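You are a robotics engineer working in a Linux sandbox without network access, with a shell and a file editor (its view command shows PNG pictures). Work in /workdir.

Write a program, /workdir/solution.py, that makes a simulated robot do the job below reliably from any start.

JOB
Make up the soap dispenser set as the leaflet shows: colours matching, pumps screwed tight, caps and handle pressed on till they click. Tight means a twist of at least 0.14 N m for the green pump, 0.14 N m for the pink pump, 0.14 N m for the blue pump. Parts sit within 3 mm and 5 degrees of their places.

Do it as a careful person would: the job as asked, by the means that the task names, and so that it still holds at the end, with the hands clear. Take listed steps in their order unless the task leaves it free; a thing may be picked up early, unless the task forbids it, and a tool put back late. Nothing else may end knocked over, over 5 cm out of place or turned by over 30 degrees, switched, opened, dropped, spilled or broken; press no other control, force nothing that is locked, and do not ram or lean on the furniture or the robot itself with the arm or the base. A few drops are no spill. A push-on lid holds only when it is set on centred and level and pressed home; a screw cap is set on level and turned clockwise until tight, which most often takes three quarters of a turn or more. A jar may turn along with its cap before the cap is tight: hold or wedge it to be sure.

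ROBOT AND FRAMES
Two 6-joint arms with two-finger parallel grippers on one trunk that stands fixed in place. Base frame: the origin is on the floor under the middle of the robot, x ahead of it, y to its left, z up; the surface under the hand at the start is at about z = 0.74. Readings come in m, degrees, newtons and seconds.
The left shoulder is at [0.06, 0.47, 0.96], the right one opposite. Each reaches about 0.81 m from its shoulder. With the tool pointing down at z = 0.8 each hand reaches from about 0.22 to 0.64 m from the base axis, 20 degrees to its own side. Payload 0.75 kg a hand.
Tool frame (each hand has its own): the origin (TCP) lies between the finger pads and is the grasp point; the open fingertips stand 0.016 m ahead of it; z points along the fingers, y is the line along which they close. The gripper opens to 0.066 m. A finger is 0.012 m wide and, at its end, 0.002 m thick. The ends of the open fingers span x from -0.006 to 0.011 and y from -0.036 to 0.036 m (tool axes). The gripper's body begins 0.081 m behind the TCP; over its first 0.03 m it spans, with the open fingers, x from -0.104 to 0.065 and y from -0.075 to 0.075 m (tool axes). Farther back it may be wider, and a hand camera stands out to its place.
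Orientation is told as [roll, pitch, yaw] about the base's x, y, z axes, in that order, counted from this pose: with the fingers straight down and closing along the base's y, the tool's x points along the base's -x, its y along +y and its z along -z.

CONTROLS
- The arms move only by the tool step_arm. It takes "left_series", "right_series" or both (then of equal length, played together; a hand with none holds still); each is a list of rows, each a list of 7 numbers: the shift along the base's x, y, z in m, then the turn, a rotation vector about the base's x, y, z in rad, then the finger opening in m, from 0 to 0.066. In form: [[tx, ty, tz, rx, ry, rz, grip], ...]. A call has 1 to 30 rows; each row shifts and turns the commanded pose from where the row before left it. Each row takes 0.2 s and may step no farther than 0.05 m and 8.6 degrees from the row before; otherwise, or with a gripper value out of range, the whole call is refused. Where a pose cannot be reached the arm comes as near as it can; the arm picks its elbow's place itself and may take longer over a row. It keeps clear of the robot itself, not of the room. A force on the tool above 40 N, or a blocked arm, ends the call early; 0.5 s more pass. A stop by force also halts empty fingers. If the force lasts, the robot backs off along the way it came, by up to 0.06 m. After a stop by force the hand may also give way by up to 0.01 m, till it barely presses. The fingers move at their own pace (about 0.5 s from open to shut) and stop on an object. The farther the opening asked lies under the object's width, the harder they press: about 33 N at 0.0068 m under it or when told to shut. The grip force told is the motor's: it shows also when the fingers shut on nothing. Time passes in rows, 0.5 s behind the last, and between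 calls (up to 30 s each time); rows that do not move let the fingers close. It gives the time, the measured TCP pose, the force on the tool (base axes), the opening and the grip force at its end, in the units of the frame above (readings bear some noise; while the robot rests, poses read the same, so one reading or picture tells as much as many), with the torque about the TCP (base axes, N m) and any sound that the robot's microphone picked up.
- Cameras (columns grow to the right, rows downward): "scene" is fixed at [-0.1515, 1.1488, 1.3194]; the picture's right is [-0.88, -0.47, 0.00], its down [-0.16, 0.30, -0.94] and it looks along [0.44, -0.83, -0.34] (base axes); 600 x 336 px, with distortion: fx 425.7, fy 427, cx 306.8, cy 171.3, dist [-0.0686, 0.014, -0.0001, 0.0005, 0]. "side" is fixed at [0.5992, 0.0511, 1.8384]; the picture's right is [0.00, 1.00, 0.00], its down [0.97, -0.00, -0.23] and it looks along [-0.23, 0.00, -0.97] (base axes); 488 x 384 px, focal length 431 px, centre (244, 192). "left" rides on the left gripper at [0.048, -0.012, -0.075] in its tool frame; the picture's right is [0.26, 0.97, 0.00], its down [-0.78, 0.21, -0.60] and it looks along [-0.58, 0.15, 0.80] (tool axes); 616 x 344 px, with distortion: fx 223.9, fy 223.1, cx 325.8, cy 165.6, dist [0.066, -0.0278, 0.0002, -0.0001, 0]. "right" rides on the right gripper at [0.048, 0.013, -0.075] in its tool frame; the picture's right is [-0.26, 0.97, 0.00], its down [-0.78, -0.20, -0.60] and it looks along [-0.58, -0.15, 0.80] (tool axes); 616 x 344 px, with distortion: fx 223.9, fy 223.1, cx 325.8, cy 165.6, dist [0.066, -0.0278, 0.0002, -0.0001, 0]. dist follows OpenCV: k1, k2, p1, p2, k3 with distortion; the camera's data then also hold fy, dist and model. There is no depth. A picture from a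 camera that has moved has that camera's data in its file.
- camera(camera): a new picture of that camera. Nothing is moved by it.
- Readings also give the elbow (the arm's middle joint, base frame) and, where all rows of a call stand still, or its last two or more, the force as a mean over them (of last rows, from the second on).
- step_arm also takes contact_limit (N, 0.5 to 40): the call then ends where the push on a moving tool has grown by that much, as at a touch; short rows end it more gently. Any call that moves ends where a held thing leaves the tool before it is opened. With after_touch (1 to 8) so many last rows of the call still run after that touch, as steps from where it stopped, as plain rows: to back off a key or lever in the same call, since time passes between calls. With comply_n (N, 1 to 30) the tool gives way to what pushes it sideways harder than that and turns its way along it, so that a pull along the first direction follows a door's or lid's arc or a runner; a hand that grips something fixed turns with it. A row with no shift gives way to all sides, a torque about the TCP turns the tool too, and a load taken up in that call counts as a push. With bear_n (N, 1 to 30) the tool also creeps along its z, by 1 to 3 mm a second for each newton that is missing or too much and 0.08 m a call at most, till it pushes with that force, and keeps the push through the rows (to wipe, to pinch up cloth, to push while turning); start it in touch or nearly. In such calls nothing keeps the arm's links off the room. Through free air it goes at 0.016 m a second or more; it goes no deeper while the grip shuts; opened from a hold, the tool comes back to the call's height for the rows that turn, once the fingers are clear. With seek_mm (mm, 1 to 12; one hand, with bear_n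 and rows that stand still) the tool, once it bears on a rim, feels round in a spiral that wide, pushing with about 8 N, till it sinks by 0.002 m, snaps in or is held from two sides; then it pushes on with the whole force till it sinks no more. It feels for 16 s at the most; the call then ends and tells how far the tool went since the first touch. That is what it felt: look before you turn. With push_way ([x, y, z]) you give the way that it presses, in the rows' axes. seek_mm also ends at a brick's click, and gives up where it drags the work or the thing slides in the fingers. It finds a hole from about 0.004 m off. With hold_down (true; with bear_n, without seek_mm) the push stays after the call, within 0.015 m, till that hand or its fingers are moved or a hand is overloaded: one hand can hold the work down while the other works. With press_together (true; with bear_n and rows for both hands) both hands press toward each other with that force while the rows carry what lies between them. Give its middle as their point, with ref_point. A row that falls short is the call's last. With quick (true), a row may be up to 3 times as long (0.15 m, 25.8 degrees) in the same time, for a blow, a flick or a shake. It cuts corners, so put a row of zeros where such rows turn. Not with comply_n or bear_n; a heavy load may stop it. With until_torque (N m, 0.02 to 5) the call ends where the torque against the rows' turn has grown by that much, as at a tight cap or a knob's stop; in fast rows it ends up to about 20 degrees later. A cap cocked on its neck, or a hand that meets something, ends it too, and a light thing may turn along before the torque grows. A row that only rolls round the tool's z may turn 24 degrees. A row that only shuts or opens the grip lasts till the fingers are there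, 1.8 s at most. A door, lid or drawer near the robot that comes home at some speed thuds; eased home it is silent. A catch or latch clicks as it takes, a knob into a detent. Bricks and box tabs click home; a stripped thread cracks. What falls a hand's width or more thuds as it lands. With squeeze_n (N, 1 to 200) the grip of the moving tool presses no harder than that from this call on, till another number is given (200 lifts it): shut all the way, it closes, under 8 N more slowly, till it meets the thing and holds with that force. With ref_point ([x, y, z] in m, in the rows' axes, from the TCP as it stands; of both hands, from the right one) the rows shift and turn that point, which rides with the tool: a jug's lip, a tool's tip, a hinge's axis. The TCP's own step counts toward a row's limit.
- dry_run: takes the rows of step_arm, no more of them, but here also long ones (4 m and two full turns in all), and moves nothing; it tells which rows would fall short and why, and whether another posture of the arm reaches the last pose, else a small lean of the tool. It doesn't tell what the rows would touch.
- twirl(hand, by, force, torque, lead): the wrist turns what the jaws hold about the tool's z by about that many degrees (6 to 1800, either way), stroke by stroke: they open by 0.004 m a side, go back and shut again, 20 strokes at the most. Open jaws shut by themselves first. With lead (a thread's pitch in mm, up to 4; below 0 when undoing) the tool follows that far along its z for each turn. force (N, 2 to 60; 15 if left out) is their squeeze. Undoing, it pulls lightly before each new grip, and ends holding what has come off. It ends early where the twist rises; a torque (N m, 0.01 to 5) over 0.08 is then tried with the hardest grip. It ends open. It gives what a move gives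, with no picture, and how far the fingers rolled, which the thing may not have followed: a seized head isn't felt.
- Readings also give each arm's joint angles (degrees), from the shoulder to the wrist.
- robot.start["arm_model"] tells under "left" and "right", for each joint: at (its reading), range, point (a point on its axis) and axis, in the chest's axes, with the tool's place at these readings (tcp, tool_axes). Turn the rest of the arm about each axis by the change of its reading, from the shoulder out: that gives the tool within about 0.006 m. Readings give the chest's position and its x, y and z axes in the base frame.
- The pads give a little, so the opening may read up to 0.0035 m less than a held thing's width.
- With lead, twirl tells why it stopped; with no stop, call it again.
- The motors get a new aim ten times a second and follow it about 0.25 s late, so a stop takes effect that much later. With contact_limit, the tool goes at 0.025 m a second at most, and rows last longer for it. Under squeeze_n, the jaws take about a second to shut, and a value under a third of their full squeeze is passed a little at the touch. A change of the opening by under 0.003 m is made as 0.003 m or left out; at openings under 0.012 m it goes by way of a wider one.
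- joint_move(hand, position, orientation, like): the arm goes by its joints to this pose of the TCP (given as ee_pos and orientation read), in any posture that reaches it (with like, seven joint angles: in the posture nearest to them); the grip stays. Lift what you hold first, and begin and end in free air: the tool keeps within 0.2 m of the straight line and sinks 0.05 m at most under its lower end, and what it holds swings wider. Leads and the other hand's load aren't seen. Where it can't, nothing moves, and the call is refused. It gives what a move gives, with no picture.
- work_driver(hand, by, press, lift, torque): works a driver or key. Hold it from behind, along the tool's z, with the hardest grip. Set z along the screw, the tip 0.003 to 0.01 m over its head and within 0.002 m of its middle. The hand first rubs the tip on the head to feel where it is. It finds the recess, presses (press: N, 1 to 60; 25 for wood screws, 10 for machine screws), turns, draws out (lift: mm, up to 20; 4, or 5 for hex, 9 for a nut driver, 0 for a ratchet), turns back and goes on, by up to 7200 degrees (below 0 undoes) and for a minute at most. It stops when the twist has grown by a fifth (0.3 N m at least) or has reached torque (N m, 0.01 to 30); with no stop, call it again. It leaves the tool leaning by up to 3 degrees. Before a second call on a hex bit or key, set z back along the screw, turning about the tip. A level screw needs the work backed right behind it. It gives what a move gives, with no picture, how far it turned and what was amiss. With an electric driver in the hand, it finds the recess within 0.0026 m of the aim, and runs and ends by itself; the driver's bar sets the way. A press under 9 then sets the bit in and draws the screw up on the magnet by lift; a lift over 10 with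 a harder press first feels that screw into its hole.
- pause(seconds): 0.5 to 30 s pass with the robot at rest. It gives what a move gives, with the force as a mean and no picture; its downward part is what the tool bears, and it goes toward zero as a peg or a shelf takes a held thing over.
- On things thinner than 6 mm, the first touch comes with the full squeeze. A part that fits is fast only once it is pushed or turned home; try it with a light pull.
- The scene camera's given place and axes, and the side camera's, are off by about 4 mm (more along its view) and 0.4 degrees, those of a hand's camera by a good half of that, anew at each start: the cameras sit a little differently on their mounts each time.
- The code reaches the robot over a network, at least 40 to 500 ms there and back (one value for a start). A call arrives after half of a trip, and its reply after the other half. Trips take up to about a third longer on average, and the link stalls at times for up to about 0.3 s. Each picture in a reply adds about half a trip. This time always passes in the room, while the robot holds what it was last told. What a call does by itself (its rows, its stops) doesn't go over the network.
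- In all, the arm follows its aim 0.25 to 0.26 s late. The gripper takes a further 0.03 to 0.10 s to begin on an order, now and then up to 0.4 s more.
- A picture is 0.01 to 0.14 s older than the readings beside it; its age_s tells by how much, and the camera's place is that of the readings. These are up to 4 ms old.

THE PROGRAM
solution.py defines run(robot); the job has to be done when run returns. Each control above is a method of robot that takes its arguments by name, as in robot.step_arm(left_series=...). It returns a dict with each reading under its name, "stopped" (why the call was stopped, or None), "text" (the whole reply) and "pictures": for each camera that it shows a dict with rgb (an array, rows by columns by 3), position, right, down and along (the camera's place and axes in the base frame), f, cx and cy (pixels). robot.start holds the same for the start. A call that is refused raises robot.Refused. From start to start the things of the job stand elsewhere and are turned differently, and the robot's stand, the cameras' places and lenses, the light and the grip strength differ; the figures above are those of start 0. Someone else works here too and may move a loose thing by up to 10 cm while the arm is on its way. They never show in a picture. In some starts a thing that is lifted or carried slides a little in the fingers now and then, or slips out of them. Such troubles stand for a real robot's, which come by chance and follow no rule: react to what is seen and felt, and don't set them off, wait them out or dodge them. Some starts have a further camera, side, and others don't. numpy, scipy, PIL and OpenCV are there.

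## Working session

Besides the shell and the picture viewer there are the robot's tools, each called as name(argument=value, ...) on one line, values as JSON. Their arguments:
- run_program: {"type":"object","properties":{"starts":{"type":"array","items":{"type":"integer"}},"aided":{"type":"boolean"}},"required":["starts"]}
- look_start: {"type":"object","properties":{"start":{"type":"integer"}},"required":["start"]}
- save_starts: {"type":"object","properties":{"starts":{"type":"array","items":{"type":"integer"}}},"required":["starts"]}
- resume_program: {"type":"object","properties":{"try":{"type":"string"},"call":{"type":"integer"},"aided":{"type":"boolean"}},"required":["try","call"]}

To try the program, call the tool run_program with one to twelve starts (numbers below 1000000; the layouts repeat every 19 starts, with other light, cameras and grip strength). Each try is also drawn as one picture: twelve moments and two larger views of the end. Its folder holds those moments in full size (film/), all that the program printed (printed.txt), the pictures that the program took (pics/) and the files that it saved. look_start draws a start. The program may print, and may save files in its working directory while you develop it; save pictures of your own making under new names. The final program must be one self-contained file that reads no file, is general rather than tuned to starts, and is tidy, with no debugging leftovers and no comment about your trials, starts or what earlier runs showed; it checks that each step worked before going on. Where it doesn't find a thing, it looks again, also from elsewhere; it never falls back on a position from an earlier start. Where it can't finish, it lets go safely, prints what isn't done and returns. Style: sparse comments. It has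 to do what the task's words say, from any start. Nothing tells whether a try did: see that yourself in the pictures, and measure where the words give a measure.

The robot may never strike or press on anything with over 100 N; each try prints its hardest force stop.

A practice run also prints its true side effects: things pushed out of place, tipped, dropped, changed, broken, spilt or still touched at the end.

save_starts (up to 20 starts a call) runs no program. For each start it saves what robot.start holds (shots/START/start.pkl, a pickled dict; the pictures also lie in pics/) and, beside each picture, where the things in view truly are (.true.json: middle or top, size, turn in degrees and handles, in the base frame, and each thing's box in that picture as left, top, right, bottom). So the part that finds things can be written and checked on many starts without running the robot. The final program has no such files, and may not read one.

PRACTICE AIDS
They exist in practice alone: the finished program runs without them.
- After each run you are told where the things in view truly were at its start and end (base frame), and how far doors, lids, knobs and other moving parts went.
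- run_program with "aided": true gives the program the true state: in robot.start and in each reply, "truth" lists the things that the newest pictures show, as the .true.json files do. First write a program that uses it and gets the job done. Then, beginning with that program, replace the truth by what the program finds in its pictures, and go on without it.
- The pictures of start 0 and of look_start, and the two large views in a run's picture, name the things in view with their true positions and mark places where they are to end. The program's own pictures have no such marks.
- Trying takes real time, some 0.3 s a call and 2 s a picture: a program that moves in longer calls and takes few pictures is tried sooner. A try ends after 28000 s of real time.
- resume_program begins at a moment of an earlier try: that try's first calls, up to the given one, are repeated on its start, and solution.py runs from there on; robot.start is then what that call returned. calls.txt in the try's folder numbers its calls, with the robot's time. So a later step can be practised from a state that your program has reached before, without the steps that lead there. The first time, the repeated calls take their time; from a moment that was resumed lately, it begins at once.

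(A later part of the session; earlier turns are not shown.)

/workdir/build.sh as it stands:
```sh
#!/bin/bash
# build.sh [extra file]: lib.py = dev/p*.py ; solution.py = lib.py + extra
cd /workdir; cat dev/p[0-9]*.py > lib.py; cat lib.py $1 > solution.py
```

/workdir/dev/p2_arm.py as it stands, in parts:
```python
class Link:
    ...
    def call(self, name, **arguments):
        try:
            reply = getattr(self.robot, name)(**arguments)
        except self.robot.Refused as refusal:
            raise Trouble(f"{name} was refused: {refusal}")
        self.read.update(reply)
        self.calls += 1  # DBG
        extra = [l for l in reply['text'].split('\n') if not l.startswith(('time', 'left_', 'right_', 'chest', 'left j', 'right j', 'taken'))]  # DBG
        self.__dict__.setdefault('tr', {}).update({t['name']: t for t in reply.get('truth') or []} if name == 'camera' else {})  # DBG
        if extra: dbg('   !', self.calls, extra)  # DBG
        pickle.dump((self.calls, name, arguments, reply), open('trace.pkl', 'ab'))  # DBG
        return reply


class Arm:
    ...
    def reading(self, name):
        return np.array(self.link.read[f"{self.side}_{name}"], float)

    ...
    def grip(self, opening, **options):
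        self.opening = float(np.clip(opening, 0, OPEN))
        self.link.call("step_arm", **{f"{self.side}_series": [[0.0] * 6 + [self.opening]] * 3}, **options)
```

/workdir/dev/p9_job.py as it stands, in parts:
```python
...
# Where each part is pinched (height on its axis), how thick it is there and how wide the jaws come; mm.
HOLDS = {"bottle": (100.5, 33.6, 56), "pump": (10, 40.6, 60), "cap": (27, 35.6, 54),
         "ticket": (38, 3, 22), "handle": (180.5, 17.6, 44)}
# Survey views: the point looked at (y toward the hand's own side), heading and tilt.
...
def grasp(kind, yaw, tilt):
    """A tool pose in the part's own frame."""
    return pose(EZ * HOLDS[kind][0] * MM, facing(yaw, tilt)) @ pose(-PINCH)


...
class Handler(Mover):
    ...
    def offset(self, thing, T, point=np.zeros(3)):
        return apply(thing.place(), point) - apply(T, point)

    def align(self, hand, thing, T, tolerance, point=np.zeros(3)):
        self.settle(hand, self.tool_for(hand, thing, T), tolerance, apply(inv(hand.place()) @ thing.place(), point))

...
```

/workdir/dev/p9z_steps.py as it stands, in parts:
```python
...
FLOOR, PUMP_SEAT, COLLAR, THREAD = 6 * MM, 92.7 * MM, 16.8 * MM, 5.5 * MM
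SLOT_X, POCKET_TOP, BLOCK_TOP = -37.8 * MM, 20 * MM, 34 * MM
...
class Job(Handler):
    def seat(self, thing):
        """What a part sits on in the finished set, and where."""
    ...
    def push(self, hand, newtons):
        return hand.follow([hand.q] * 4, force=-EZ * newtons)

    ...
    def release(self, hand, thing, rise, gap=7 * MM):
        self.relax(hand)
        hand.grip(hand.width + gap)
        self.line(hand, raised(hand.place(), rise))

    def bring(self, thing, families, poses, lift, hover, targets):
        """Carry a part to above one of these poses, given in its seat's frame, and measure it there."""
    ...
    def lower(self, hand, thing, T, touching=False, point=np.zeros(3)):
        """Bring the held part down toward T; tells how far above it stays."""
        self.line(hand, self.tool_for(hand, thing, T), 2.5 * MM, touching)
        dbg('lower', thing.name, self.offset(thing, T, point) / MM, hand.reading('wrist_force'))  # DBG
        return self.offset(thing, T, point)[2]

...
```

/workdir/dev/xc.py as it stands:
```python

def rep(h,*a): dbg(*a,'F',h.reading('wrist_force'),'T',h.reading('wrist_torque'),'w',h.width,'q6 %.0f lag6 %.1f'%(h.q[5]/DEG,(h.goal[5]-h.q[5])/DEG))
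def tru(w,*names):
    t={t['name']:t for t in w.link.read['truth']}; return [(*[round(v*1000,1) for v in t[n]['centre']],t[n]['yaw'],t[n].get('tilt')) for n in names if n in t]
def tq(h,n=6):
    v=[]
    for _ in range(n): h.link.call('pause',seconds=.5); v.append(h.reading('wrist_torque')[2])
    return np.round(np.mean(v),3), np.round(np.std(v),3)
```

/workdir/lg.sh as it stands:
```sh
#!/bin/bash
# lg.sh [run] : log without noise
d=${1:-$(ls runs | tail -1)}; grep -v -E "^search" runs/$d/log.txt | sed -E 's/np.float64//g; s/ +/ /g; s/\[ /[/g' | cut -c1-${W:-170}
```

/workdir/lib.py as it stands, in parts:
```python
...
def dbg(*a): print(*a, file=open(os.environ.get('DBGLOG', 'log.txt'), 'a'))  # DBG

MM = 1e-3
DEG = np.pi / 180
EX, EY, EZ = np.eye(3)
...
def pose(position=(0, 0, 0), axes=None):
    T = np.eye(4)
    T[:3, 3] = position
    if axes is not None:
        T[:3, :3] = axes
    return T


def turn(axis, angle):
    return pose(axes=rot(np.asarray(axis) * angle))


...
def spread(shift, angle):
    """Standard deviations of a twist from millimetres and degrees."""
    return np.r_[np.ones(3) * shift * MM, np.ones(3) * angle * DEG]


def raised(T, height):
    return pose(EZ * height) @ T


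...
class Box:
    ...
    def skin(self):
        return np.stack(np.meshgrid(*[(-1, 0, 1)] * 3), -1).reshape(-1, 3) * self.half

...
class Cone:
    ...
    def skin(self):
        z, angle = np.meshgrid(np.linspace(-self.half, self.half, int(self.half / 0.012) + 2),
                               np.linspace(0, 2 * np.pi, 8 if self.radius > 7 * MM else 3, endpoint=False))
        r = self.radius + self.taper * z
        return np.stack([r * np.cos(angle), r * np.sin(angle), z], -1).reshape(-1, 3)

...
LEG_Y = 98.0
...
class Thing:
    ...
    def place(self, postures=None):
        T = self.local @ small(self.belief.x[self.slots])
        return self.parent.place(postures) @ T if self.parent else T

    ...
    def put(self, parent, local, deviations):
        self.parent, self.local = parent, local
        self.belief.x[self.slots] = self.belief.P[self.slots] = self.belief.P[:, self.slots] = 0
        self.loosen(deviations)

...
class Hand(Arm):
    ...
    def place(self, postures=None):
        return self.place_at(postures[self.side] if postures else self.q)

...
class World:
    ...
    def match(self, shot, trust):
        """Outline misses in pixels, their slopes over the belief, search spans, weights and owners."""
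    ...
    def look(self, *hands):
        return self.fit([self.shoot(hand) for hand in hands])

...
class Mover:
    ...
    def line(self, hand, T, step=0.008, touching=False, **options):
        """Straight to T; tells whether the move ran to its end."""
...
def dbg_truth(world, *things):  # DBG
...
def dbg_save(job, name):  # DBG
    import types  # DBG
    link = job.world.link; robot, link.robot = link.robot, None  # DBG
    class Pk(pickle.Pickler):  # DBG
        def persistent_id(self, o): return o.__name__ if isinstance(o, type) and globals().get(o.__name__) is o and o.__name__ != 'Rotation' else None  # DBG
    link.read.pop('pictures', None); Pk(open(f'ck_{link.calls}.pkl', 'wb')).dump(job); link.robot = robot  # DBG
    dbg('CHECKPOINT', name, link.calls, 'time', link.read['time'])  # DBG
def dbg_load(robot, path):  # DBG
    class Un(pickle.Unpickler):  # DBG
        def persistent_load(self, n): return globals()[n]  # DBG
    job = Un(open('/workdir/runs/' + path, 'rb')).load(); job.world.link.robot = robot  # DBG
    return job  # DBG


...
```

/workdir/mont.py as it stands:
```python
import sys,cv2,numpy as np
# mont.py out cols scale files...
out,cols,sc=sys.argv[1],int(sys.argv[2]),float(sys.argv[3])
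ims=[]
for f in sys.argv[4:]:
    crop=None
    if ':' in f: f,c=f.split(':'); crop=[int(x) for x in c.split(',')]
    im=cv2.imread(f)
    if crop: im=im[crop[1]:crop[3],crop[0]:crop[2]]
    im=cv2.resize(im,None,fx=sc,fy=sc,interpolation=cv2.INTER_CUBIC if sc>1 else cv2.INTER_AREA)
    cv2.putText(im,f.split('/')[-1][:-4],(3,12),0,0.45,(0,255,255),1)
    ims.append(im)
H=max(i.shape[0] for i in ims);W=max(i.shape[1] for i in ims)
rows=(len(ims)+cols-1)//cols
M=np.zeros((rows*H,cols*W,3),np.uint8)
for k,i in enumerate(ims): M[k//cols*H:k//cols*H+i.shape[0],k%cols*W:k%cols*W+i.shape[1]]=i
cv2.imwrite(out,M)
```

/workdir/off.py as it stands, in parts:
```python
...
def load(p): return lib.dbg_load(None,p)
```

```bash
cd /workdir; W=200 ./lg.sh | grep -v -E "settle|^fit|^travel"
```

```text
plan green pump 31 right tilt 0 [25. 28. 89. 1. 64. -3.] [55. 45. 55. 2. 79. -3.]
gripped green pump 0.0398 32.8 [-1.07 0.98 -1.26 0.18 0.01 -0.29]
 truth green pump true [1. 58. 188.] tilt 1 yaw -60.0 est-true [-0.6 -0. -0.5] lean 0.4
 truth green pump true [1. 58. 186.] tilt 1 yaw -60.0 est-true [-0.8 0.3 -0.6] lean 0.3
 truth carrier true [-5. 0. 17.] tilt 0 yaw -90.0 est-true [-0.4 -0.7 0. ] lean 0.0
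lower green pump [1.66 0.85 6.59] [3.1 4.9 9.8]
boss 0.0306 pump z 99.05901988752919
contact [1.41 1.59 123.12] [1.1 0.5 16.6] [(361.0, -11.0, 839.0, -60.0, 0), (361.0, -11.0, 808.0, 69.0, 0)]
contact [1.73 1.73 119.72] [-1.1 0. 13.5] [(362.0, -11.0, 837.0, -29.0, 0), (362.0, -11.0, 808.0, 66.0, 0)]
boss 0.0304 pump z 96.5964941862606
contact [0.68 0.87 118.83] [-1.9 -4. 17.5] [(362.0, -11.0, 837.0, -27.0, 0), (362.0, -11.0, 808.0, 67.0, 0)]
contact [-0.17 1.46 115.84] [0.2 -0.8 15.6] [(361.0, -11.0, 834.0, 3.0, 0), (362.0, -11.0, 808.0, 64.0, 0)]
boss 0.0394 pump z 93.87098657069737
contact [1.09 -0.39 113.47] [-2.9 -2.5 15.7] [(362.0, -12.0, 834.0, -2.0, 0), (362.0, -12.0, 808.0, 59.0, 0)]
contact [0.75 0.66 112.49] [-3.8 -3.8 12.8] [(363.0, -11.0, 834.0, -132.0, 0), (362.0, -11.0, 808.0, -19.0, 0)]
 ! 198 ['stopped in row 11 (right hand): the torque grew by the amount asked; the commanded pose is now the measured one']
wedge False [(361.0, -4.0, 835.0, -156.0, 6), (361.0, -6.0, 810.0, -27.0, 6), (355.0, -68.0, 766.0, -90.0, 0)]
 ! 201 ['stopped in row 3 (right hand): the torque grew by the amount asked; the commanded pose is now the measured one']
wedge False [(362.0, -4.0, 835.0, -159.0, 5), (361.0, -7.0, 810.0, -31.0, 5), (355.0, -68.0, 766.0, -90.0, 0)]
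wedge True [(360.0, -5.0, 834.0, 165.0, 4), (360.0, -7.0, 809.0, -66.0, 4), (355.0, -67.0, 766.0, -90.0, 0)]
wedge True [(359.0, -5.0, 834.0, 129.0, 3), (359.0, -6.0, 809.0, -102.0, 3), (354.0, -66.0, 766.0, -90.0, 0)]
CHECKPOINT green 211 time 464.9
real 365.86233949661255 4.802699787
plan pink pump 20 right tilt 0 [16. 23. 96. 1. 60. 3.] [52. 35. 74. 1. 71. -6.]
gripped pink pump 0.0389 32.4 [0.16 0.6 -0.34 0.38 0. 0.05]
 truth pink pump true [2. 0. 190.] tilt 1 yaw -45.0 est-true [-0.9 -0.2 -1.3] lean 0.1
 truth pink pump true [0. 0. 187.] tilt 0 yaw -44.0 est-true [-0.5 -0.2 -0.8] lean 0.8
 truth carrier true [-7. -1. 17.] tilt 0 yaw -90.0 est-true [-0.1 -0.7 0. ] lean 0.0
lower pink pump [0.14 0.99 6.09] [0.5 0.6 10.6]
boss 0.0306 pump z 99.68393840084299
contact [0.23 -0.38 121.6 ] [-0.6 -0.6 18.3] [(359.0, -70.0, 839.0, -44.0, 0), (359.0, -70.0, 808.0, 9.0, 0)]
contact [-0.88 0.16 118.45] [2.7 1.3 16.6] [(358.0, -70.0, 837.0, -14.0, 0), (358.0, -70.0, 808.0, 7.0, 0)]
boss 0.0304 pump z 97.43478926369941
contact [-0.53 0.19 120.49] [1.4 2.6 15.1] [(358.0, -70.0, 837.0, -14.0, 0), (358.0, -70.0, 808.0, 7.0, 0)]
contact [-1.81 -1.88 117.54] [0.2 0.8 12.3] [(358.0, -72.0, 834.0, 17.0, 1), (358.0, -71.0, 808.0, 1.0, 1)]
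boss 0.0306 pump z 94.42648890737503
contact [1.64 0.45 117.3 ] [0.1 0.5 15.3] [(360.0, -71.0, 834.0, 16.0, 0), (359.0, -71.0, 808.0, 0.0, 0)]
contact [1.37 0.68 116.77] [-0.1 2.2 16.9] [(360.0, -69.0, 833.0, -113.0, 0), (360.0, -69.0, 808.0, -74.0, 0)]
 ! 278 ['stopped in row 10 (right hand): the torque grew by the amount asked; the commanded pose is now the measured one']
wedge False [(359.0, -64.0, 835.0, -136.0, 4), (359.0, -66.0, 809.0, -82.0, 4), (353.0, -69.0, 766.0, -90.0, 0)]
 ! 281 ['stopped in row 11 (right hand): the torque grew by the amount asked; the commanded pose is now the measured one']
wedge False [(360.0, -64.0, 835.0, -162.0, 3), (359.0, -66.0, 809.0, -108.0, 3), (353.0, -68.0, 766.0, -90.0, 0)]
 ! 284 ['stopped in row 3 (right hand): the torque grew by the amount asked; the commanded pose is now the measured one']
wedge False [(359.0, -64.0, 834.0, -165.0, 3), (359.0, -66.0, 809.0, -112.0, 3), (353.0, -68.0, 766.0, -90.0, 0)]
 ! 287 ['stopped in row 3 (right hand): the torque grew by the amount asked; the commanded pose is now the measured one']
wedge False [(359.0, -64.0, 834.0, -169.0, 2), (359.0, -65.0, 809.0, -115.0, 2), (353.0, -67.0, 766.0, -90.0, 0)]
CHECKPOINT pink 291 time 646.0
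real 681.2519795894623 9.075085563
plan blue pump 20 right tilt 0 [6. 21. 101. 1. 58. -7.] [47. 26. 89. 1. 64. 4.]
gripped blue pump 0.0389 32.5 [-0.91 -0.38 -0.2 -0.47 -0.02 0.02]
 truth blue pump true [-1. -60. 189.] tilt 1 yaw -60.0 est-true [-0.5 -0.5 -1.2] lean 0.2
 truth blue pump true [-1. -54. 187.] tilt 1 yaw -60.0 est-true [-0.1 -0.6 -0.6] lean 0.2
 truth carrier true [-7. 3. 17.] tilt 0 yaw -90.0 est-true [-0.3 -0.7 -0. ] lean 0.0
lower blue pump [2.25 0.35 6.6 ] [0.8 1.1 8.7]
boss 0.0304 pump z 98.96194366846944
contact [-1.82 -0.55 121.24] [-2. -3.2 16.2] [(360.0, -124.0, 839.0, -62.0, 1), (360.0, -124.0, 808.0, 121.0, 1)]
contact [-1.7 -1.02 118.35] [2.2 1.8 14.2] [(360.0, -124.0, 837.0, -33.0, 1), (360.0, -124.0, 808.0, 117.0, 1)]
boss 0.0306 pump z 96.29766458776912
contact [0.27 1.67 120.16] [-3.1 -3.7 16.3] [(360.0, -123.0, 837.0, -32.0, 0), (360.0, -123.0, 808.0, 117.0, 0)]
contact [-0.49 2.28 116.9 ] [0. -1.2 12. ] [(360.0, -123.0, 834.0, -1.0, 0), (360.0, -123.0, 808.0, 114.0, 0)]
boss 0.0304 pump z 93.73068647833593
contact [0.37 0.43 116.13] [-2. -2.9 14.9] [(361.0, -123.0, 834.0, -1.0, 0), (361.0, -123.0, 808.0, 114.0, 0)]
contact [0.4 1.21 115.84] [1.8 1.8 14.1] [(361.0, -123.0, 834.0, -130.0, 1), (361.0, -123.0, 808.0, 33.0, 1)]
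 ! 362 ['stopped in row 12 (right hand): the torque grew by the amount asked; the commanded pose is now the measured one']
wedge False [(361.0, -118.0, 835.0, -158.0, 4), (361.0, -120.0, 809.0, 23.0, 4), (354.0, -65.0, 766.0, -90.0, 0)]
 ! 365 ['stopped in row 3 (right hand): the torque grew by the amount asked; the commanded pose is now the measured one']
wedge False [(361.0, -119.0, 834.0, -161.0, 3), (361.0, -120.0, 809.0, 20.0, 3), (354.0, -64.0, 766.0, -90.0, 0)]
 ! 368 ['stopped in row 3 (right hand): the torque grew by the amount asked; the commanded pose is now the measured one']
wedge False [(361.0, -119.0, 834.0, -165.0, 2), (361.0, -120.0, 809.0, 16.0, 2), (354.0, -64.0, 766.0, -90.0, 0)]
 ! 371 ['stopped in row 3 (right hand): the torque grew by the amount asked; the commanded pose is now the measured one']
wedge False [(361.0, -118.0, 834.0, -171.0, 2), (361.0, -119.0, 809.0, 10.0, 3), (354.0, -63.0, 766.0, -90.0, 0)]
CHECKPOINT blue 375 time 828.3
real 998.6597063541412 12.309080145
plan green cap 8 right tilt 0 [39. 16. 126. 1. 37. -4.] [55. 44. 51. 1. 85. -3.]
gripped green cap 0.0326 33.5 [0.54 -0.26 0.1 -0.23 -0.33 -0.52]
 truth green cap true [1. 63. 180.] tilt 1 yaw 114.0 est-true [-0.1 0.6 -0.2] lean 2.1
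 truth green cap true [1. 62. 174.] tilt 0 yaw 114.0 est-true [-0.3 0.8 -0.4] lean 2.0
 truth carrier true [-6. 7. 17.] tilt 0 yaw -90.0 est-true [0.2 -1.1 -0. ] lean 0.0
lower green cap [-1.14 -1.61 -0.41] [-3.6 -3.6 0.6]
lower green cap [-0.15 -0.14 0.22] [0.5 2. 0.8]
lower green cap [0.6 0.57 1.65] [4.2 5.1 5.9]
 ! 400 ['heard: snap']
push 8 [0.66 -0.77 0.75] [-3.5 -4.8 8.5] [(361.0, -8.0, 884.0, 113.0, 1), (361.0, -7.0, 834.0, 127.0, 1)]
push 14 [1.13 -0.27 0.46] [2.9 4.2 18.2] [(361.0, -7.0, 884.0, 113.0, 1), (361.0, -7.0, 833.0, 127.0, 1)]
push 20 [0.76 -0.1 0.17] [-1.7 -2.9 20.4] [(361.0, -7.0, 883.0, 113.0, 1), (361.0, -7.0, 833.0, 127.0, 1)]
push 26 [0.62 -0.81 -2.04] [2.6 4.2 25.3] [(361.0, -7.0, 883.0, 112.0, 1), (361.0, -7.0, 833.0, 127.0, 1)]
push 32 [-0.25 -1.65 -3.37] [-2.6 -3.9 27.4] [(360.0, -8.0, 883.0, 110.0, 1), (360.0, -7.0, 833.0, 126.0, 1)]
CHECKPOINT green 407 time 891.3
real 1107.760567188263 15.376350977
plan pink cap 1 right tilt 0 [3. 17. 126. 1. 37. 5.] [52. 33. 70. 1. 77. -6.]
plan pink cap 1 right tilt 0 [4. 8. 141. 1. 31. 6.] [52. 33. 70. 1. 77. -6.]
gripped pink cap 0.0326 32.2 [-0.29 -0.65 -0.64 -0.06 0.3 -0.08]
 truth pink cap true [3. 6. 181.] tilt 0 yaw -156.0 est-true [-0.3 0. -0.5] lean 1.3
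 truth pink cap true [-1. 4. 176.] tilt 1 yaw -157.0 est-true [-0.6 0.3 -0.2] lean 1.5
 truth carrier true [-6. 6. 17.] tilt 0 yaw -90.0 est-true [-0.1 -0.5 0. ] lean 0.0
lower pink cap [0.12 0.14 8.66] [3.6 6.5 7.4]
lower pink cap [-1.66 -2.01 0.39] [2.9 3.7 8.7]
lower pink cap [-0.35 -0.74 10.15] [0.8 0.7 15.9]
push 8 [-0.09 -0.99 9.96] [-0.2 -0.7 21.6] [(361.0, -63.0, 895.0, -167.0, 26), (361.0, -63.0, 833.0, -171.0, 0)]
push 14 [0.29 -0.85 9.67] [-1.6 -2. 25.3] [(361.0, -63.0, 895.0, -167.0, 25), (360.0, -63.0, 833.0, -171.0, 0)]
push 20 [0.64 -1.32 6.76] [-2. -2.4 25.9] [(361.0, -64.0, 893.0, -165.0, 13), (359.0, -66.0, 834.0, -171.0, 2)]
 ! 441 ['heard: snap']
push 26 [-0.46 -3.19 -11.14] [1.5 2.3 20.5] [(361.0, -65.0, 883.0, -166.0, 1), (360.0, -64.0, 833.0, -170.0, 1)]
push 32 [-1.15 -3.46 -11.13] [2.2 3.1 26.1] [(360.0, -65.0, 883.0, -166.0, 1), (360.0, -65.0, 833.0, -170.0, 1)]
CHECKPOINT pink 445 time 971.5
real 1235.142554283142 19.926934222
plan blue cap 2 right tilt 0 [20. 52. 58. 1. 70. -8.] [48. 24. 85. 1. 70. 5.]
gripped blue cap 0.0323 32.4 [-0.79 0.64 -1.18 -0.36 0.3 0.06]
 truth blue cap true [-1. -53. 177.] tilt 0 yaw -85.0 est-true [-0.6 -0.1 -0.7] lean 1.1
 truth blue cap true [-1. -52. 177.] tilt 0 yaw -85.0 est-true [-0.8 -0.7 -0.1] lean 2.1
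 truth carrier true [-6. 6. 17.] tilt 0 yaw -90.0 est-true [-0.1 -0.5 0. ] lean 0.0
lower blue cap [0.16 -0.7 -1.26] [0.5 0.9 2.4]
lower blue cap [0.52 -0.07 0.53] [0.5 0.7 2.7]
lower blue cap [1.23 0.52 1.93] [0.2 0.2 4.3]
 ! 463 ['heard: snap']
push 8 [1.74 -0.21 0.25] [0.4 0.6 11.7] [(361.0, -122.0, 883.0, -86.0, 1), (361.0, -122.0, 833.0, -169.0, 0)]
push 14 [0.93 -0.97 0.24] [-2.5 -2.4 16.9] [(361.0, -123.0, 883.0, -86.0, 0), (361.0, -122.0, 833.0, -169.0, 0)]
push 20 [1.38 -0.62 0.04] [-0.8 0. 23.5] [(361.0, -122.0, 883.0, -87.0, 0), (361.0, -122.0, 833.0, -169.0, 0)]
push 26 [1.04 -0.96 -0.16] [-1.4 -1.4 25.2] [(361.0, -123.0, 883.0, -87.0, 0), (361.0, -122.0, 833.0, -170.0, 0)]
push 32 [1.35 -0.8 -1.35] [0.5 0.2 30.5] [(361.0, -122.0, 883.0, -88.0, 0), (361.0, -122.0, 833.0, -170.0, 0)]
CHECKPOINT blue 470 time 1017.2
real 1316.651960849762 21.591044645
```

```bash
cd /workdir
python3 - <<'EOF'
import os,re,glob
d='runs/023_start1/'
L=open(d+'calls.txt').read().split('\n'); print(L[116:122])
t={}
for l in L:
    m=re.match(r'\s*(\d+)\D+?([\d.]+)',l)
    if m: t[int(m[1])]=l
fs=sorted(glob.glob(d+'ov/*.jpg')); p=None
for f in fs[:32]:
    n=int(f[-9:-5]); mt=os.path.getmtime(f)
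    print(n, round(mt-p,1) if p else '', t[n][:40]); p=mt
EOF
ps aux --sort=-%cpu | head -5 | cut -c1-200; uptime
```

```text
['117 259.8 s step_arm', '118 260.8 s step_arm', '119 261.1 s camera', '120 262.9 s step_arm', '121 264.1 s step_arm', '122 265.7 s step_arm']
119  119 261.1 s camera
130 28.5 130 288.9 s camera
133 16.7 133 297.2 s camera
134 0.0 134 297.6 s camera
140 14.8 140 305.8 s camera
141 0.0 141 306.3 s camera
159 50.9 159 344.5 s camera
175 63.4 175 381.7 s camera
189 68.3 189 417.2 s camera
214 125.1 214 474.7 s camera
223 26.3 223 492.4 s camera
226 16.7 226 501.1 s camera
227 0.1 227 501.6 s camera
232 13.3 232 508.6 s camera
233 0.0 233 509.0 s camera
245 37.4 245 539.8 s camera
257 50.3 257 571.1 s camera
270 59.5 270 603.6 s camera
293 109.9 293 653.4 s camera
301 25.6 301 669.5 s camera
305 19.4 305 679.5 s camera
306 0.0 306 680.0 s camera
311 13.9 311 686.5 s camera
312 0.0 312 687.0 s camera
326 44.1 326 720.5 s camera
339 63.7 339 752.9 s camera
352 51.9 352 785.5 s camera
377 96.7 377 834.1 s camera
386 29.8 386 854.9 s camera
390 17.5 390 864.2 s camera
391 0.0 391 864.6 s camera
410 79.5 410 901.5 s camera
USER       PID %CPU %MEM    VSZ   RSS TTY      STAT START   TIME COMMAND
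root         1  0.2  0.3  65300 13200 ?        S<Ll 09:04   0:28 /process_api --firecracker-init --addr 0.0.0.0:2024 --max-ws-buffer-size 32768 --block-local-connections --log-vsock-port 5002 --contro
root       678  0.2  0.0      0     0 ?        I    09:04   0:27 [kdamond.0]
root      2570  0.0  0.0      0     0 ?        I    10:11   0:00 [kworker/1:0-virtio_vsock]
 11:46:38 up  2:42,  0 users,  load average: 0.00, 0.00, 0.00
```

```bash
cd /workdir && for d in runs/010_* runs/005_*; do echo $d $(stat -c %y $d/solution.py | cut -c12-19) $(stat -c %y $d/printed.txt | cut -c12-19) $(stat -c %y $d/film.png | cut -c12-19) $(tail -1 $d/calls.txt); done; python3 mont.py m1.png 2 0.62 runs/023_start1/ov/{0189r,0270r,0391l,0390r}.jpg; ls runs/023_start1/ov | tail -12
```

```text
runs/010_start100 09:57:26 09:57:27 00:00:00 19 54.2 s camera
runs/010_start101 09:57:22 09:57:23 00:00:00 18 53.0 s camera
runs/010_start102 09:56:35 09:56:36 00:00:00 19 61.8 s camera
runs/010_start103 09:56:29 09:56:29 00:00:00 20 60.5 s camera
runs/010_start109 09:56:30 09:56:31 00:00:00 18 58.1 s camera
runs/010_start112 09:56:34 09:56:35 00:00:00 19 59.2 s camera
runs/005_start11 09:19:00 09:22:53 00:00:00 170 232.1 s step_arm
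runs/005_start14 09:19:02 09:22:19 00:00:00 170 189.5 s step_arm
runs/005_start2 09:19:00 09:22:46 00:00:00 170 223.9 s step_arm
0390l.jpg
0391r.jpg
0410r.jpg
0413r.jpg
0416r.jpg
0425r.jpg
0428l.jpg
0429r.jpg
0447r.jpg
0455r.jpg
0457l.jpg
0458r.jpg[ WARN:0@0.025] global loadsave.cpp:275 findDecoder imread_('runs/023_start1/ov/0391l.jpg'): can't open/read file: check file path/integrity
Traceback (most recent call last):
  File "/workdir/mont.py", line 10, in <module>
    im=cv2.resize(im,None,fx=sc,fy=sc,interpolation=cv2.INTER_CUBIC if sc>1 else cv2.INTER_AREA)
cv2.error: OpenCV(4.12.0) /io/opencv/modules/imgproc/src/resize.cpp:4208: error: (-215:Assertion failed) !ssize.empty() in function 'resize'
```

View /workdir/m1.png

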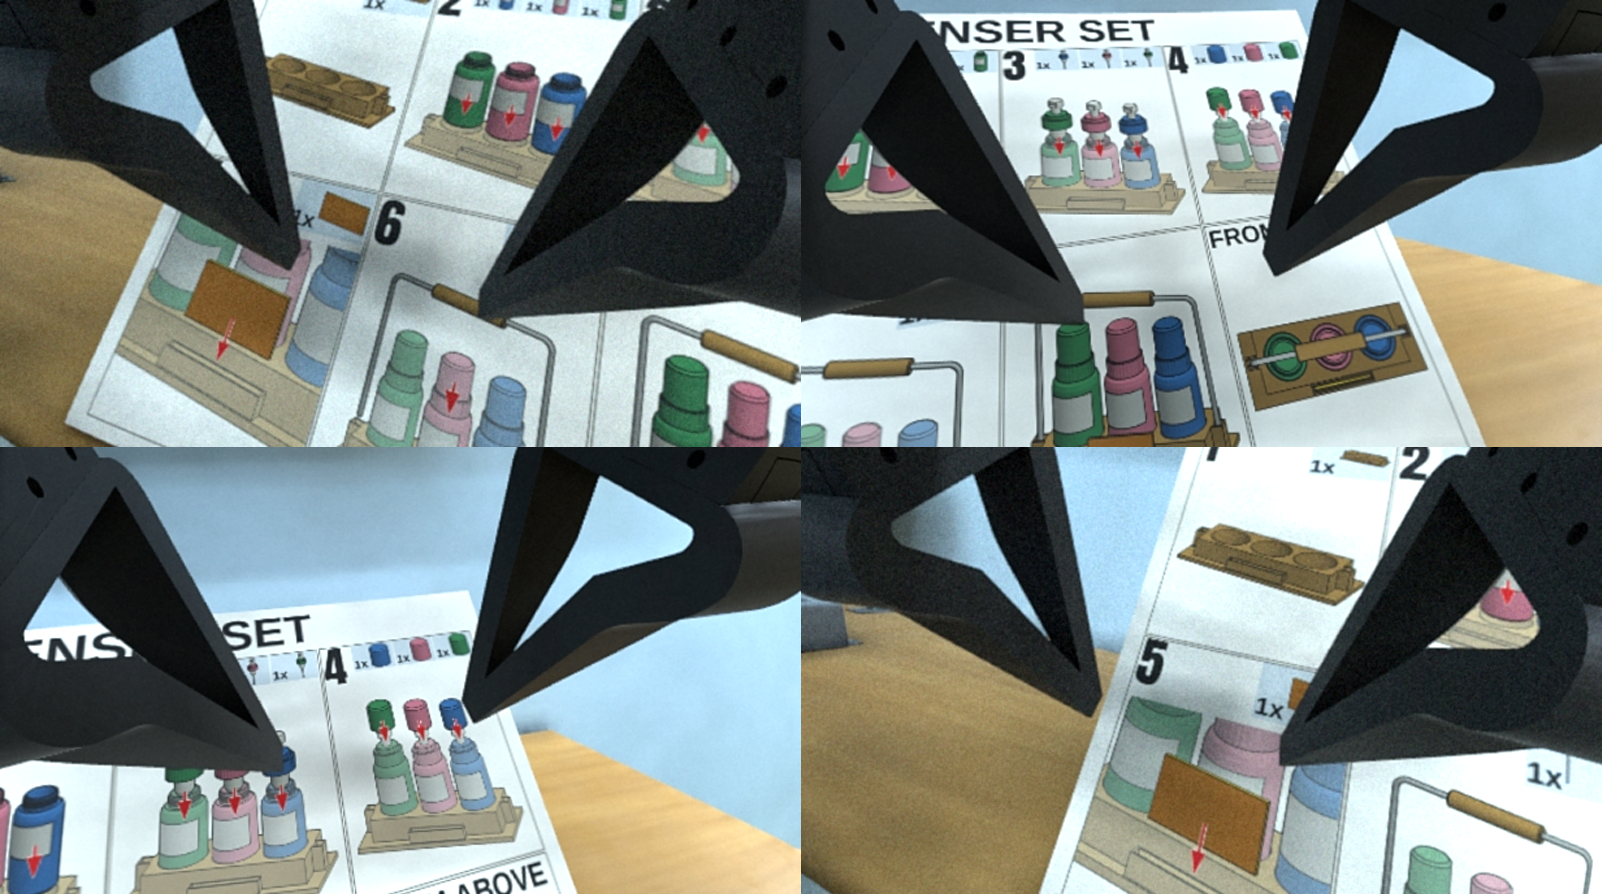

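```bash
cd /workdir; python3 mont.py m1.png 2 0.62 runs/023_start1/ov/{0189r,0270r,0428l,0429r}.jpg
```

```text
(no output)
```

View /workdir/m1.png

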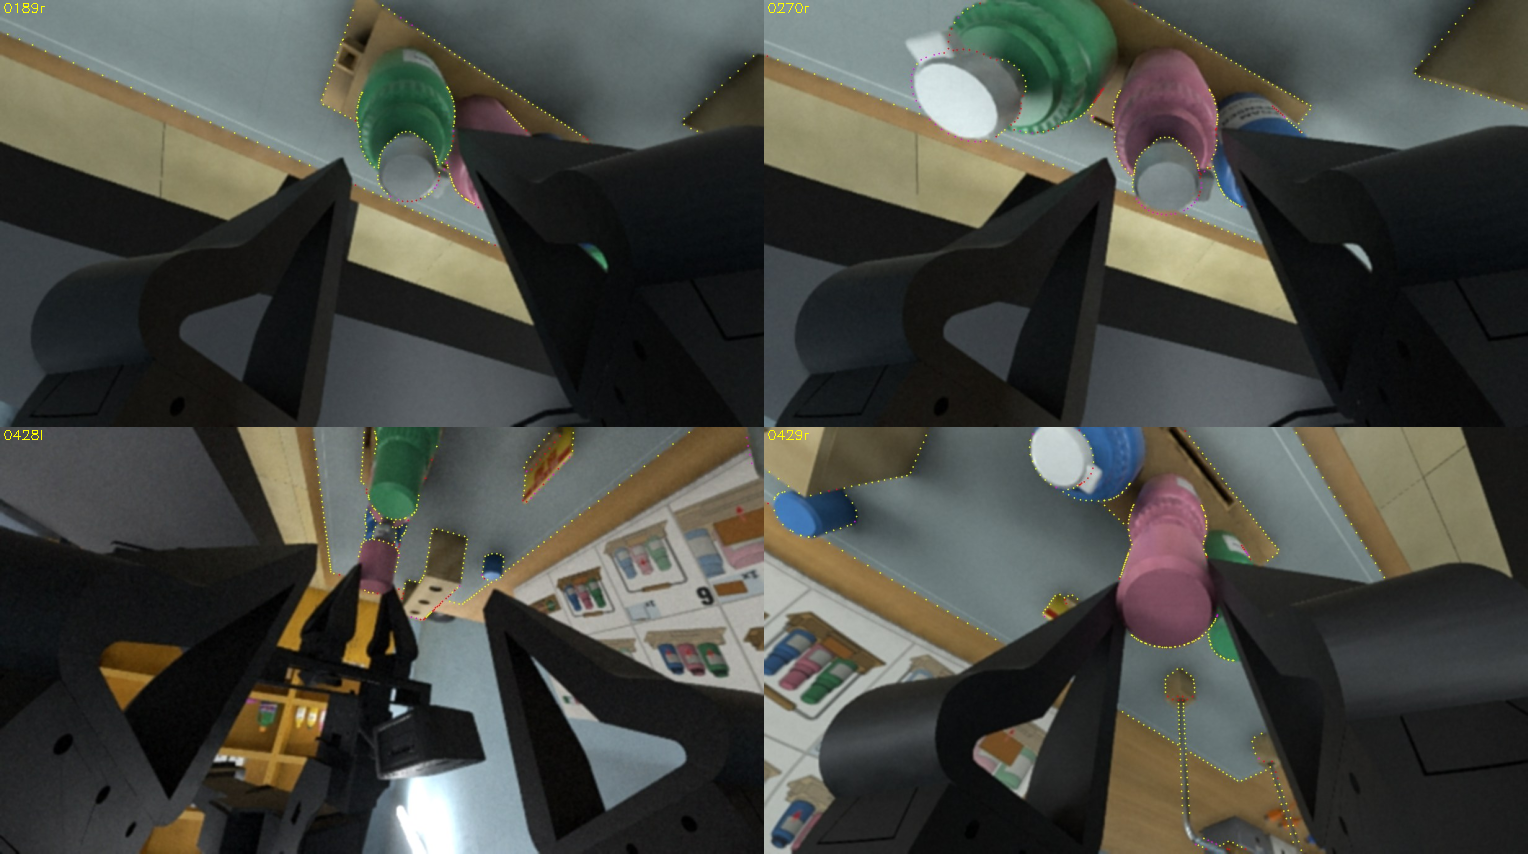

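```bash
cd /workdir && python3 -c "
import cv2,numpy as np,glob,json
from collections import Counter
c=Counter()
for f in glob.glob('shots/*/pics/*side.true.json')+glob.glob('shots/*/*side.true.json'):
    t=json.load(open(f)); t=t if isinstance(t,list) else t.get('things',t)
    for e in t:
        if 'pump' in e['name'] or 'ticket' in e['name'] or 'handle' in e['name'] or 'carrier' in e['name']: c[e['name'],e['yaw']]+=1
print(c)
L=[('024_left.png',(140,0,420,160)),('026_left.png',(230,100,350,170)),('019_left.png',(210,140,330,210)),('021_left.png',(250,0,390,80)),('021_left.png',(120,220,260,300)),('024_left.png',(210,220,330,290))]
ims=[cv2.resize(np.clip(cv2.imread('runs/004_start13/pics/'+n)[b[1]:b[3],b[0]:b[2]]*1.8,0,255).astype('uint8'),(520,300),interpolation=cv2.INTER_CUBIC) for n,b in L]
cv2.imwrite('m1.png',np.vstack([np.hstack(ims[:3]),np.hstack(ims[3:])]))"
```

```text
Counter({('price ticket', -90.0): 40, ('green pump', -90.0): 40, ('pink pump', -90.0): 40, ('blue pump', -90.0): 40, ('carrying handle', -90.0): 40, ('bottle carrier', -90.0): 39, ('pump board', -90.0): 39})
```

View /workdir/m1.png

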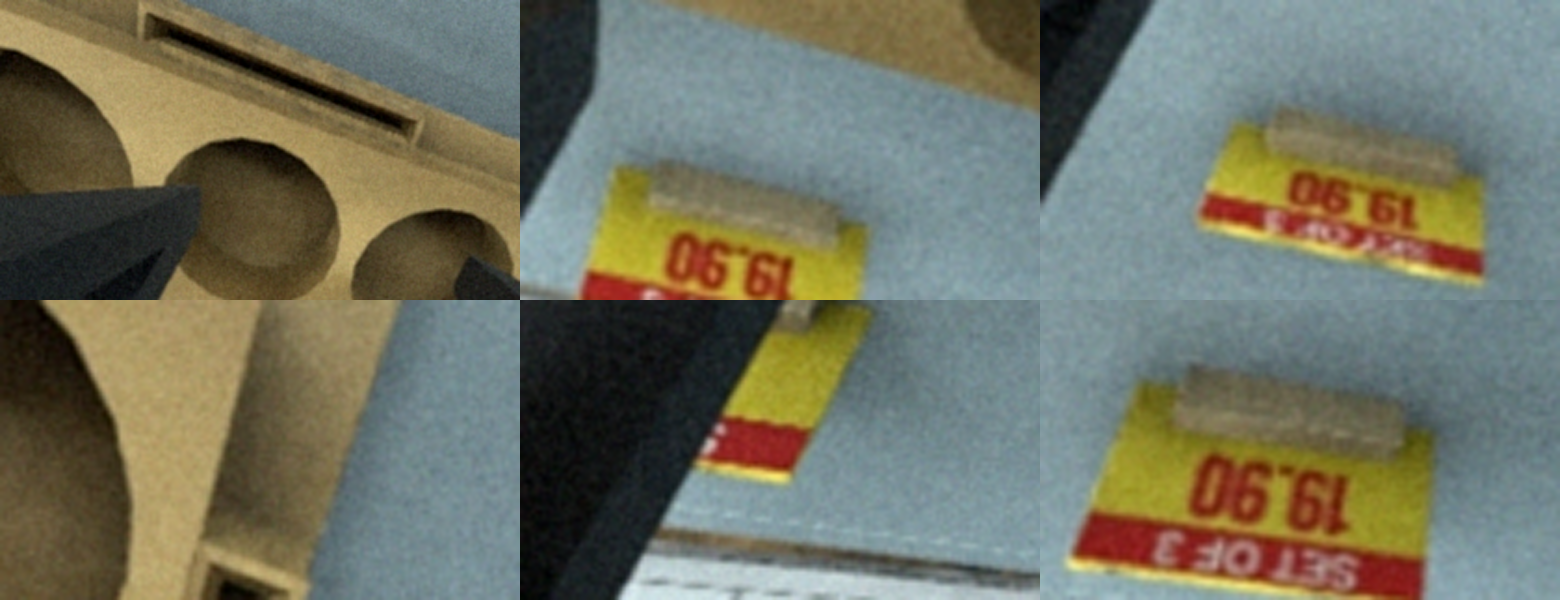

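```bash
cd /workdir && python3 - <<'EOF'
import re
s=open('dev/p9_job.py').read()
s=s.replace('"cap": (27, 35.6, 54)','"cap": (19, 35.6, 54)').replace('"ticket": (38, 3, 22), "handle": (180.5, 17.6, 44)','"ticket": (42.5, 3, 22), "handle": (174, 17.6, 44)')
open('dev/p9_job.py','w').write(s)
s=open('dev/p9z_steps.py').read()
s+='''
    def fit_ticket(self, ticket):
        world, slant = self.world, turn(EY, -7 * DEG)
        mouth = pose(EZ * (POCKET_TOP - FLOOR - 3 * MM)) @ slant
        families = [(2 * tilt, [grasp("ticket", yaw * DEG, tilt * DEG)]) for tilt in (0, 8, 15, 22, 30) for yaw in (90, -90)]
        hand, local = self.bring(ticket, families, [mouth], 0.03, 0.008, ticket.skin[::3])
        goal = world.carrier.place() @ local
        dbg_save(self, 'ticket hover')  # DBG
        self.align(hand, ticket, raised(goal, 6 * MM), 0.6 * MM)
        self.lower(hand, ticket, goal)
        self.lower(hand, ticket, goal @ pose(EZ * -3 * MM), True)
        world.look(*world.hands)
        dbg_truth(world, ticket, world.carrier)  # DBG
        hand.grip(7 * MM)
        dbg(hand.width, tru(world, 'price ticket'))  # DBG
        self.line(hand, pose(goal[:3, 2] * 0.03) @ hand.place())
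        dbg(hand.width, tru(world, 'price ticket'))  # DBG
        ticket.put(*self.seat(ticket), spread((0.3, 0.5, 3), (1, 2, 0.3)))
        world.look(*world.hands)
        dbg_truth(world, ticket, world.carrier)  # DBG

    def fit_handle(self, handle):
        world, entry = self.world, BLOCK_TOP - FLOOR
        families = [(abs(tilt), [grasp("handle", yaw * DEG, tilt * DEG)]) for tilt in (0, 10, 20, 30, 40) for yaw in (90, -90)]
        feet = np.array([(0, LEG_Y, 0), (0, -LEG_Y, 0)]) * MM
        hand, local = self.bring(handle, families, [pose(), turn(EZ, np.pi)], 0.04, entry + 5 * MM, feet)
        goal = world.carrier.place() @ local
        dbg_save(self, 'handle hover')  # DBG
        self.align(hand, handle, raised(goal, entry + 4 * MM), 0.8 * MM)
        dbg(self.offset(handle, goal, feet) / MM)  # DBG
        self.lower(hand, handle, raised(goal, entry - 8 * MM))
        dbg(tru(world, 'carrying handle', 'bottle carrier'))  # DBG
        self.lower(hand, handle, raised(goal, 4 * MM), True)
        for newtons in (8, 14, 20, 26, 32):
            self.push(hand, newtons)
            dbg('push', newtons, self.offset(handle, goal) / MM, hand.reading('wrist_force'), tru(world, 'carrying handle', 'bottle carrier'))  # DBG
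        self.release(hand, handle, 0.03)
        handle.put(*self.seat(handle), spread((0.1, 0.1, 1), (0.3, 0.3, 0)))
        world.look(*world.hands)
        dbg_truth(world, handle, world.carrier)  # DBG
'''
open('dev/p9z_steps.py','w').write(s)
s=open('dev/p2_arm.py').read()
s=s.replace("if extra: dbg('   !', self.calls, extra)  # DBG","if extra: dbg('   !', self.calls, extra, {k: v for k, v in reply.items() if not k.startswith(('time', 'left', 'right', 'chest', 'text', 'pict', 'truth', 'stopped'))})  # DBG")
open('dev/p2_arm.py','w').write(s)
EOF
cat > dev/x1.py <<'EOF'
def run(robot):
    m=dbg_load(robot,'012_start1/ck_116.pkl'); m.__class__=Job; w=m.world
    m.fit_ticket(w.ticket); dbg_save(m,'ticket'); m.fit_handle(w.handle)
EOF
./build.sh "dev/xc.py dev/x1.py"
```

```text
(no output)
```

resume_program(try="012_start1", call=116, aided=true)

```text
start 1: the program ran to its end; ended at 400 s after 65 calls; force stops 0; side effects: none; picture: runs/024_start1/film.png
truly, at the start (base frame, m): green bottle middle [0.492, 0.031, 0.802], turned 68.0 degrees; pink bottle middle [0.32, 0.145, 0.802], turned 23.0 degrees; blue bottle middle [0.435, 0.323, 0.802], turned 153.0 degrees; price ticket middle [0.51, -0.05, 0.77], turned -90.0 degrees; green pump middle [0.47, -0.27, 0.823], turned -90.0 degrees; green cap middle [0.301, -0.262, 0.767], turned 100.0 degrees; pink pump middle [0.47, -0.345, 0.823], turned -90.0 degrees; pink cap middle [0.378, -0.448, 0.767], turned 143.0 degrees; blue pump middle [0.47, -0.42, 0.823], turned -90.0 degrees; blue cap middle [0.572, -0.27, 0.767], turned -100.0 degrees; carrying handle middle [0.505, 0.2, 0.843], turned -90.0 degrees; bottle carrier middle [0.354, -0.07, 0.766], turned -90.0 degrees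; pump board middle [0.435, -0.07, 0.788], turned -90.0 degrees
truly, at the end (base frame, m): green bottle middle [0.36, -0.01, 0.808], turned 69.0 degrees; pink bottle middle [0.36, -0.067, 0.808], turned 8.0 degrees; blue bottle middle [0.361, -0.127, 0.808], turned 123.0 degrees; price ticket middle [0.321, -0.068, 0.776], turned -90.0 degrees; green pump middle [0.47, -0.27, 0.823], turned -90.0 degrees; green cap middle [0.301, -0.262, 0.767], turned 100.0 degrees; pink pump middle [0.47, -0.345, 0.823], turned -90.0 degrees; pink cap middle [0.378, -0.448, 0.767], turned 143.0 degrees; blue pump middle [0.47, -0.42, 0.823], turned -90.0 degrees; blue cap middle [0.572, -0.27, 0.767], turned -100.0 degrees; carrying handle middle [0.359, -0.068, 0.85], turned -90.0 degrees; bottle carrier middle [0.353, -0.068, 0.766], turned -90.0 degrees; pump board middle [0.435, -0.07, 0.788], turned -90.0 degrees; leaflet middle [0.776, -0.167, 0.873], turned -91.0 degrees
```

```bash
cd /workdir; W=200 ./lg.sh | grep -v -E "^travel"; ls runs/$(ls runs | tail -1)/ov
```

```text
plan ticket 54 right tilt 15 [38. 59. 42. 13. 69. -54.] [54. 26. 103. 6. 35. -38.]
fit 121 ['r'] boar:79/119 carr:29/32 tick:35/49 hand:47/55 grbo:3/20
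 settle [-3. 1.2 -21.3 -0.1 0.2 -0.4]
 settle [-0.8 -0.5 -4.7 0.3 0.2 0.3]
 settle [1.6 0.7 2.5 0.7 -0.2 0. ]
 settle [-0.6 -1.2 0.4 0.3 0.3 -0.1]
 settle [-0.6 -1.2 -19.6 0.3 0.3 -0.1]
 settle [0.6 -0.8 -5.7 -0.1 0.1 -0.5]
 settle [-0.1 0.4 -0.2 -0.2 -0.3 0.1]
gripped ticket 0.0018 32.8 [0.23 -0.4 0.08 0.16 0.27 -0.12]
fit 131 ['r'] boar:30/35 carr:25/29 tick:8/55 pibo:24/49 blbo:20/82
 truth ticket true [-43. -1. 49.] tilt 6 yaw -90.0 est-true [-0.3 -0.3 -0.4] lean 7.9
 settle [3.1 0. 0.2 0.3 0.9 0. ]
 settle [-0.2 0.5 0.4 0. 0.1 0.3]
fit 136 ['l', 'r'] boar:65/126 carr:88/92 tick:47/87 hand:3/6 grbo:44/50 pibo:42/56 blbo:23/75 grca:29/35 pica:6/6 blca:0/5
 truth ticket true [-38. 0. 49.] tilt 5 yaw -90.0 est-true [-1. -1.2 0.4] lean 6.4
 truth carrier true [-5. 0. 17.] tilt 0 yaw -90.0 est-true [-0.6 -0.6 0. ] lean 0.0
CHECKPOINT ticket hover 136 time 306.0
 settle [-0.7 0.4 -5.6 -0.2 -0.7 -0.5]
 settle [0.7 0.9 -1.6 0.1 -1.2 -0.1]
 settle [-0.4 -0. 0.9 0. -1.1 -0.3]
lower ticket [0.41 0.35 1.22] [0.9 0.1 4. ]
lower ticket [0.3 0.23 0.52] [0.6 0.3 3. ]
fit 142 ['l', 'r'] boar:59/120 carr:90/95 tick:14/42 hand:1/5 grbo:44/51 pibo:30/51 blbo:12/88 grca:31/35 pica:7/7 blca:0/7
 truth ticket true [-39. 0. 35.] tilt 6 yaw -90.0 est-true [-0.2 -0.6 0.3] lean 7.1
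 truth carrier true [-5. 0. 17.] tilt 0 yaw -90.0 est-true [-0.5 -0.4 0. ] lean 0.0
0.0077 [(324.0, -70.0, 776.0, -90.0, 5)]
0.0077 [(322.0, -70.0, 776.0, -90.0, 0)]
fit 146 ['l', 'r'] boar:87/148 carr:91/96 tick:19/53 hand:1/5 grbo:48/66 pibo:49/85 blbo:27/99 grca:31/35 pica:7/7
 truth ticket true [-38. 0. 27.] tilt 0 yaw -90.0 est-true [0.2 -0.6 0.6] lean 1.2
 truth carrier true [-5. 0. 17.] tilt 0 yaw -90.0 est-true [-0.5 -0.4 0. ] lean 0.0
CHECKPOINT ticket 146 time 316.9
plan handle 42 left tilt 30 [-22. 28. 78. -27. 66. 79.] [-57. 39. 57. -16. 60. 40.]
fit 149 ['l'] boar:93/134 carr:32/32 hand:72/79 grbo:8/11 grpu:21/26 pipu:5/8 blpu:6/12 blca:14/20
 settle [-0.6 0. -19.1 -0.3 -0. -0.2]
 settle [1.2 0.8 -3.8 0.1 -0.1 -0.1]
 settle [0.6 -0.9 0.4 -0.1 -0.4 0.1]
 settle [0.6 -0.9 -19.6 -0.1 -0.4 0.1]
 settle [-0.9 -0.4 -6.4 0.2 0.5 0.2]
 settle [-0.2 -0.2 -0.2 0.2 0.1 -0.1]
gripped handle 0.0165 32.8 [-0.2 0.17 -0.06 -0.3 0.13 0.14]
fit 160 ['l'] boar:70/73 carr:8/8 hand:50/80 pibo:19/19 blbo:30/39 blpu:7/14 grca:38/38 blca:30/30
 truth handle true [0. -2. 137.] tilt 0 yaw -89.0 est-true [-0.6 -0.1 -0.5] lean 0.4
 settle [2.4 2.6 0. 0.4 -0.1 -1.2]
 settle [-0.5 0.1 -0. 0.2 0.2 0.1]
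fit 165 ['l', 'r'] boar:117/162 carr:81/85 tick:15/19 hand:161/216 grbo:29/31 pibo:69/79 blbo:90/101 grpu:17/20 blpu:5/10 grca:75/75 pica:26/26 blca:29/30
 truth handle true [4. -1. 138.] tilt 1 yaw -91.0 est-true [-0.6 0.3 -0.5] lean 0.7
 truth carrier true [-5. 0. 17.] tilt 0 yaw -90.0 est-true [-0.1 -0.1 0. ] lean 0.0
CHECKPOINT handle hover 165 time 374.9
 settle [-3.4 1.1 -5. 0.3 0.6 0.8]
 settle [0.3 2.1 -2.8 0.4 -0.2 0.3]
 settle [1.8 -2.7 3.3 -0.6 -0.8 -0.2]
 settle [0.1 -1.9 1.3 -0.5 -0.4 0.2]
 settle [-0.3 0.5 0.7 -0.1 -0.4 0.1]
[[0.46 -0.47 31.57]
 [0.07 -0.47 31.08]]
lower handle [1.94 -1.73 5.74] [6.8 -9.5 1.1]
[(363.0, -71.0, 876.0, -89.0, 1), (355.0, -70.0, 766.0, -90.0, 0)]
lower handle [1.15 -1.01 3.83] [0.4 -0.5 1.2]
push 8 [-1.38 3.18 0.68] [0.5 -1.1 5.9] [(360.0, -70.0, 851.0, -90.0, 0), (355.0, -70.0, 766.0, -90.0, 0)]
push 14 [-1.73 2.86 0.32] [3.1 -4.7 12.5] [(360.0, -69.0, 851.0, -90.0, 0), (355.0, -70.0, 766.0, -90.0, 0)]
push 20 [-3.36 6.05 -3.66] [4. -7.5 15.2] [(360.0, -69.0, 850.0, -90.0, 1), (355.0, -70.0, 766.0, -90.0, 0)]
 ! 175 ['heard: snap'] {'heard': 'snap'}
push 26 [-4.66 6.04 -4.3 ] [4.5 -9.2 18.8] [(359.0, -69.0, 850.0, -90.0, 1), (354.0, -69.0, 766.0, -90.0, 0)]
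push 32 [-4.03 6.83 -4.39] [8.5 -14.2 27.1] [(359.0, -68.0, 850.0, -90.0, 0), (353.0, -68.0, 766.0, -90.0, 0)]
fit 181 ['l', 'r'] boar:141/196 carr:69/77 tick:16/19 hand:168/208 grbo:21/32 pibo:46/57 blbo:72/87 grpu:14/20 blpu:15/21 grca:75/75 pica:30/32 blca:29/30
 truth handle true [-1. 2. 101.] tilt 0 yaw -90.0 est-true [1.2 -1.5 -1.4] lean 0.3
 truth carrier true [-7. 2. 17.] tilt 0 yaw -90.0 est-true [1.8 -1.8 0. ] lean 0.0
0121r.jpg
0131r.jpg
0135l.jpg
0136r.jpg
0141l.jpg
0142r.jpg
0145l.jpg
0146r.jpg
0149l.jpg
0160l.jpg
0164l.jpg
0165r.jpg
0180l.jpg
0181r.jpg
```

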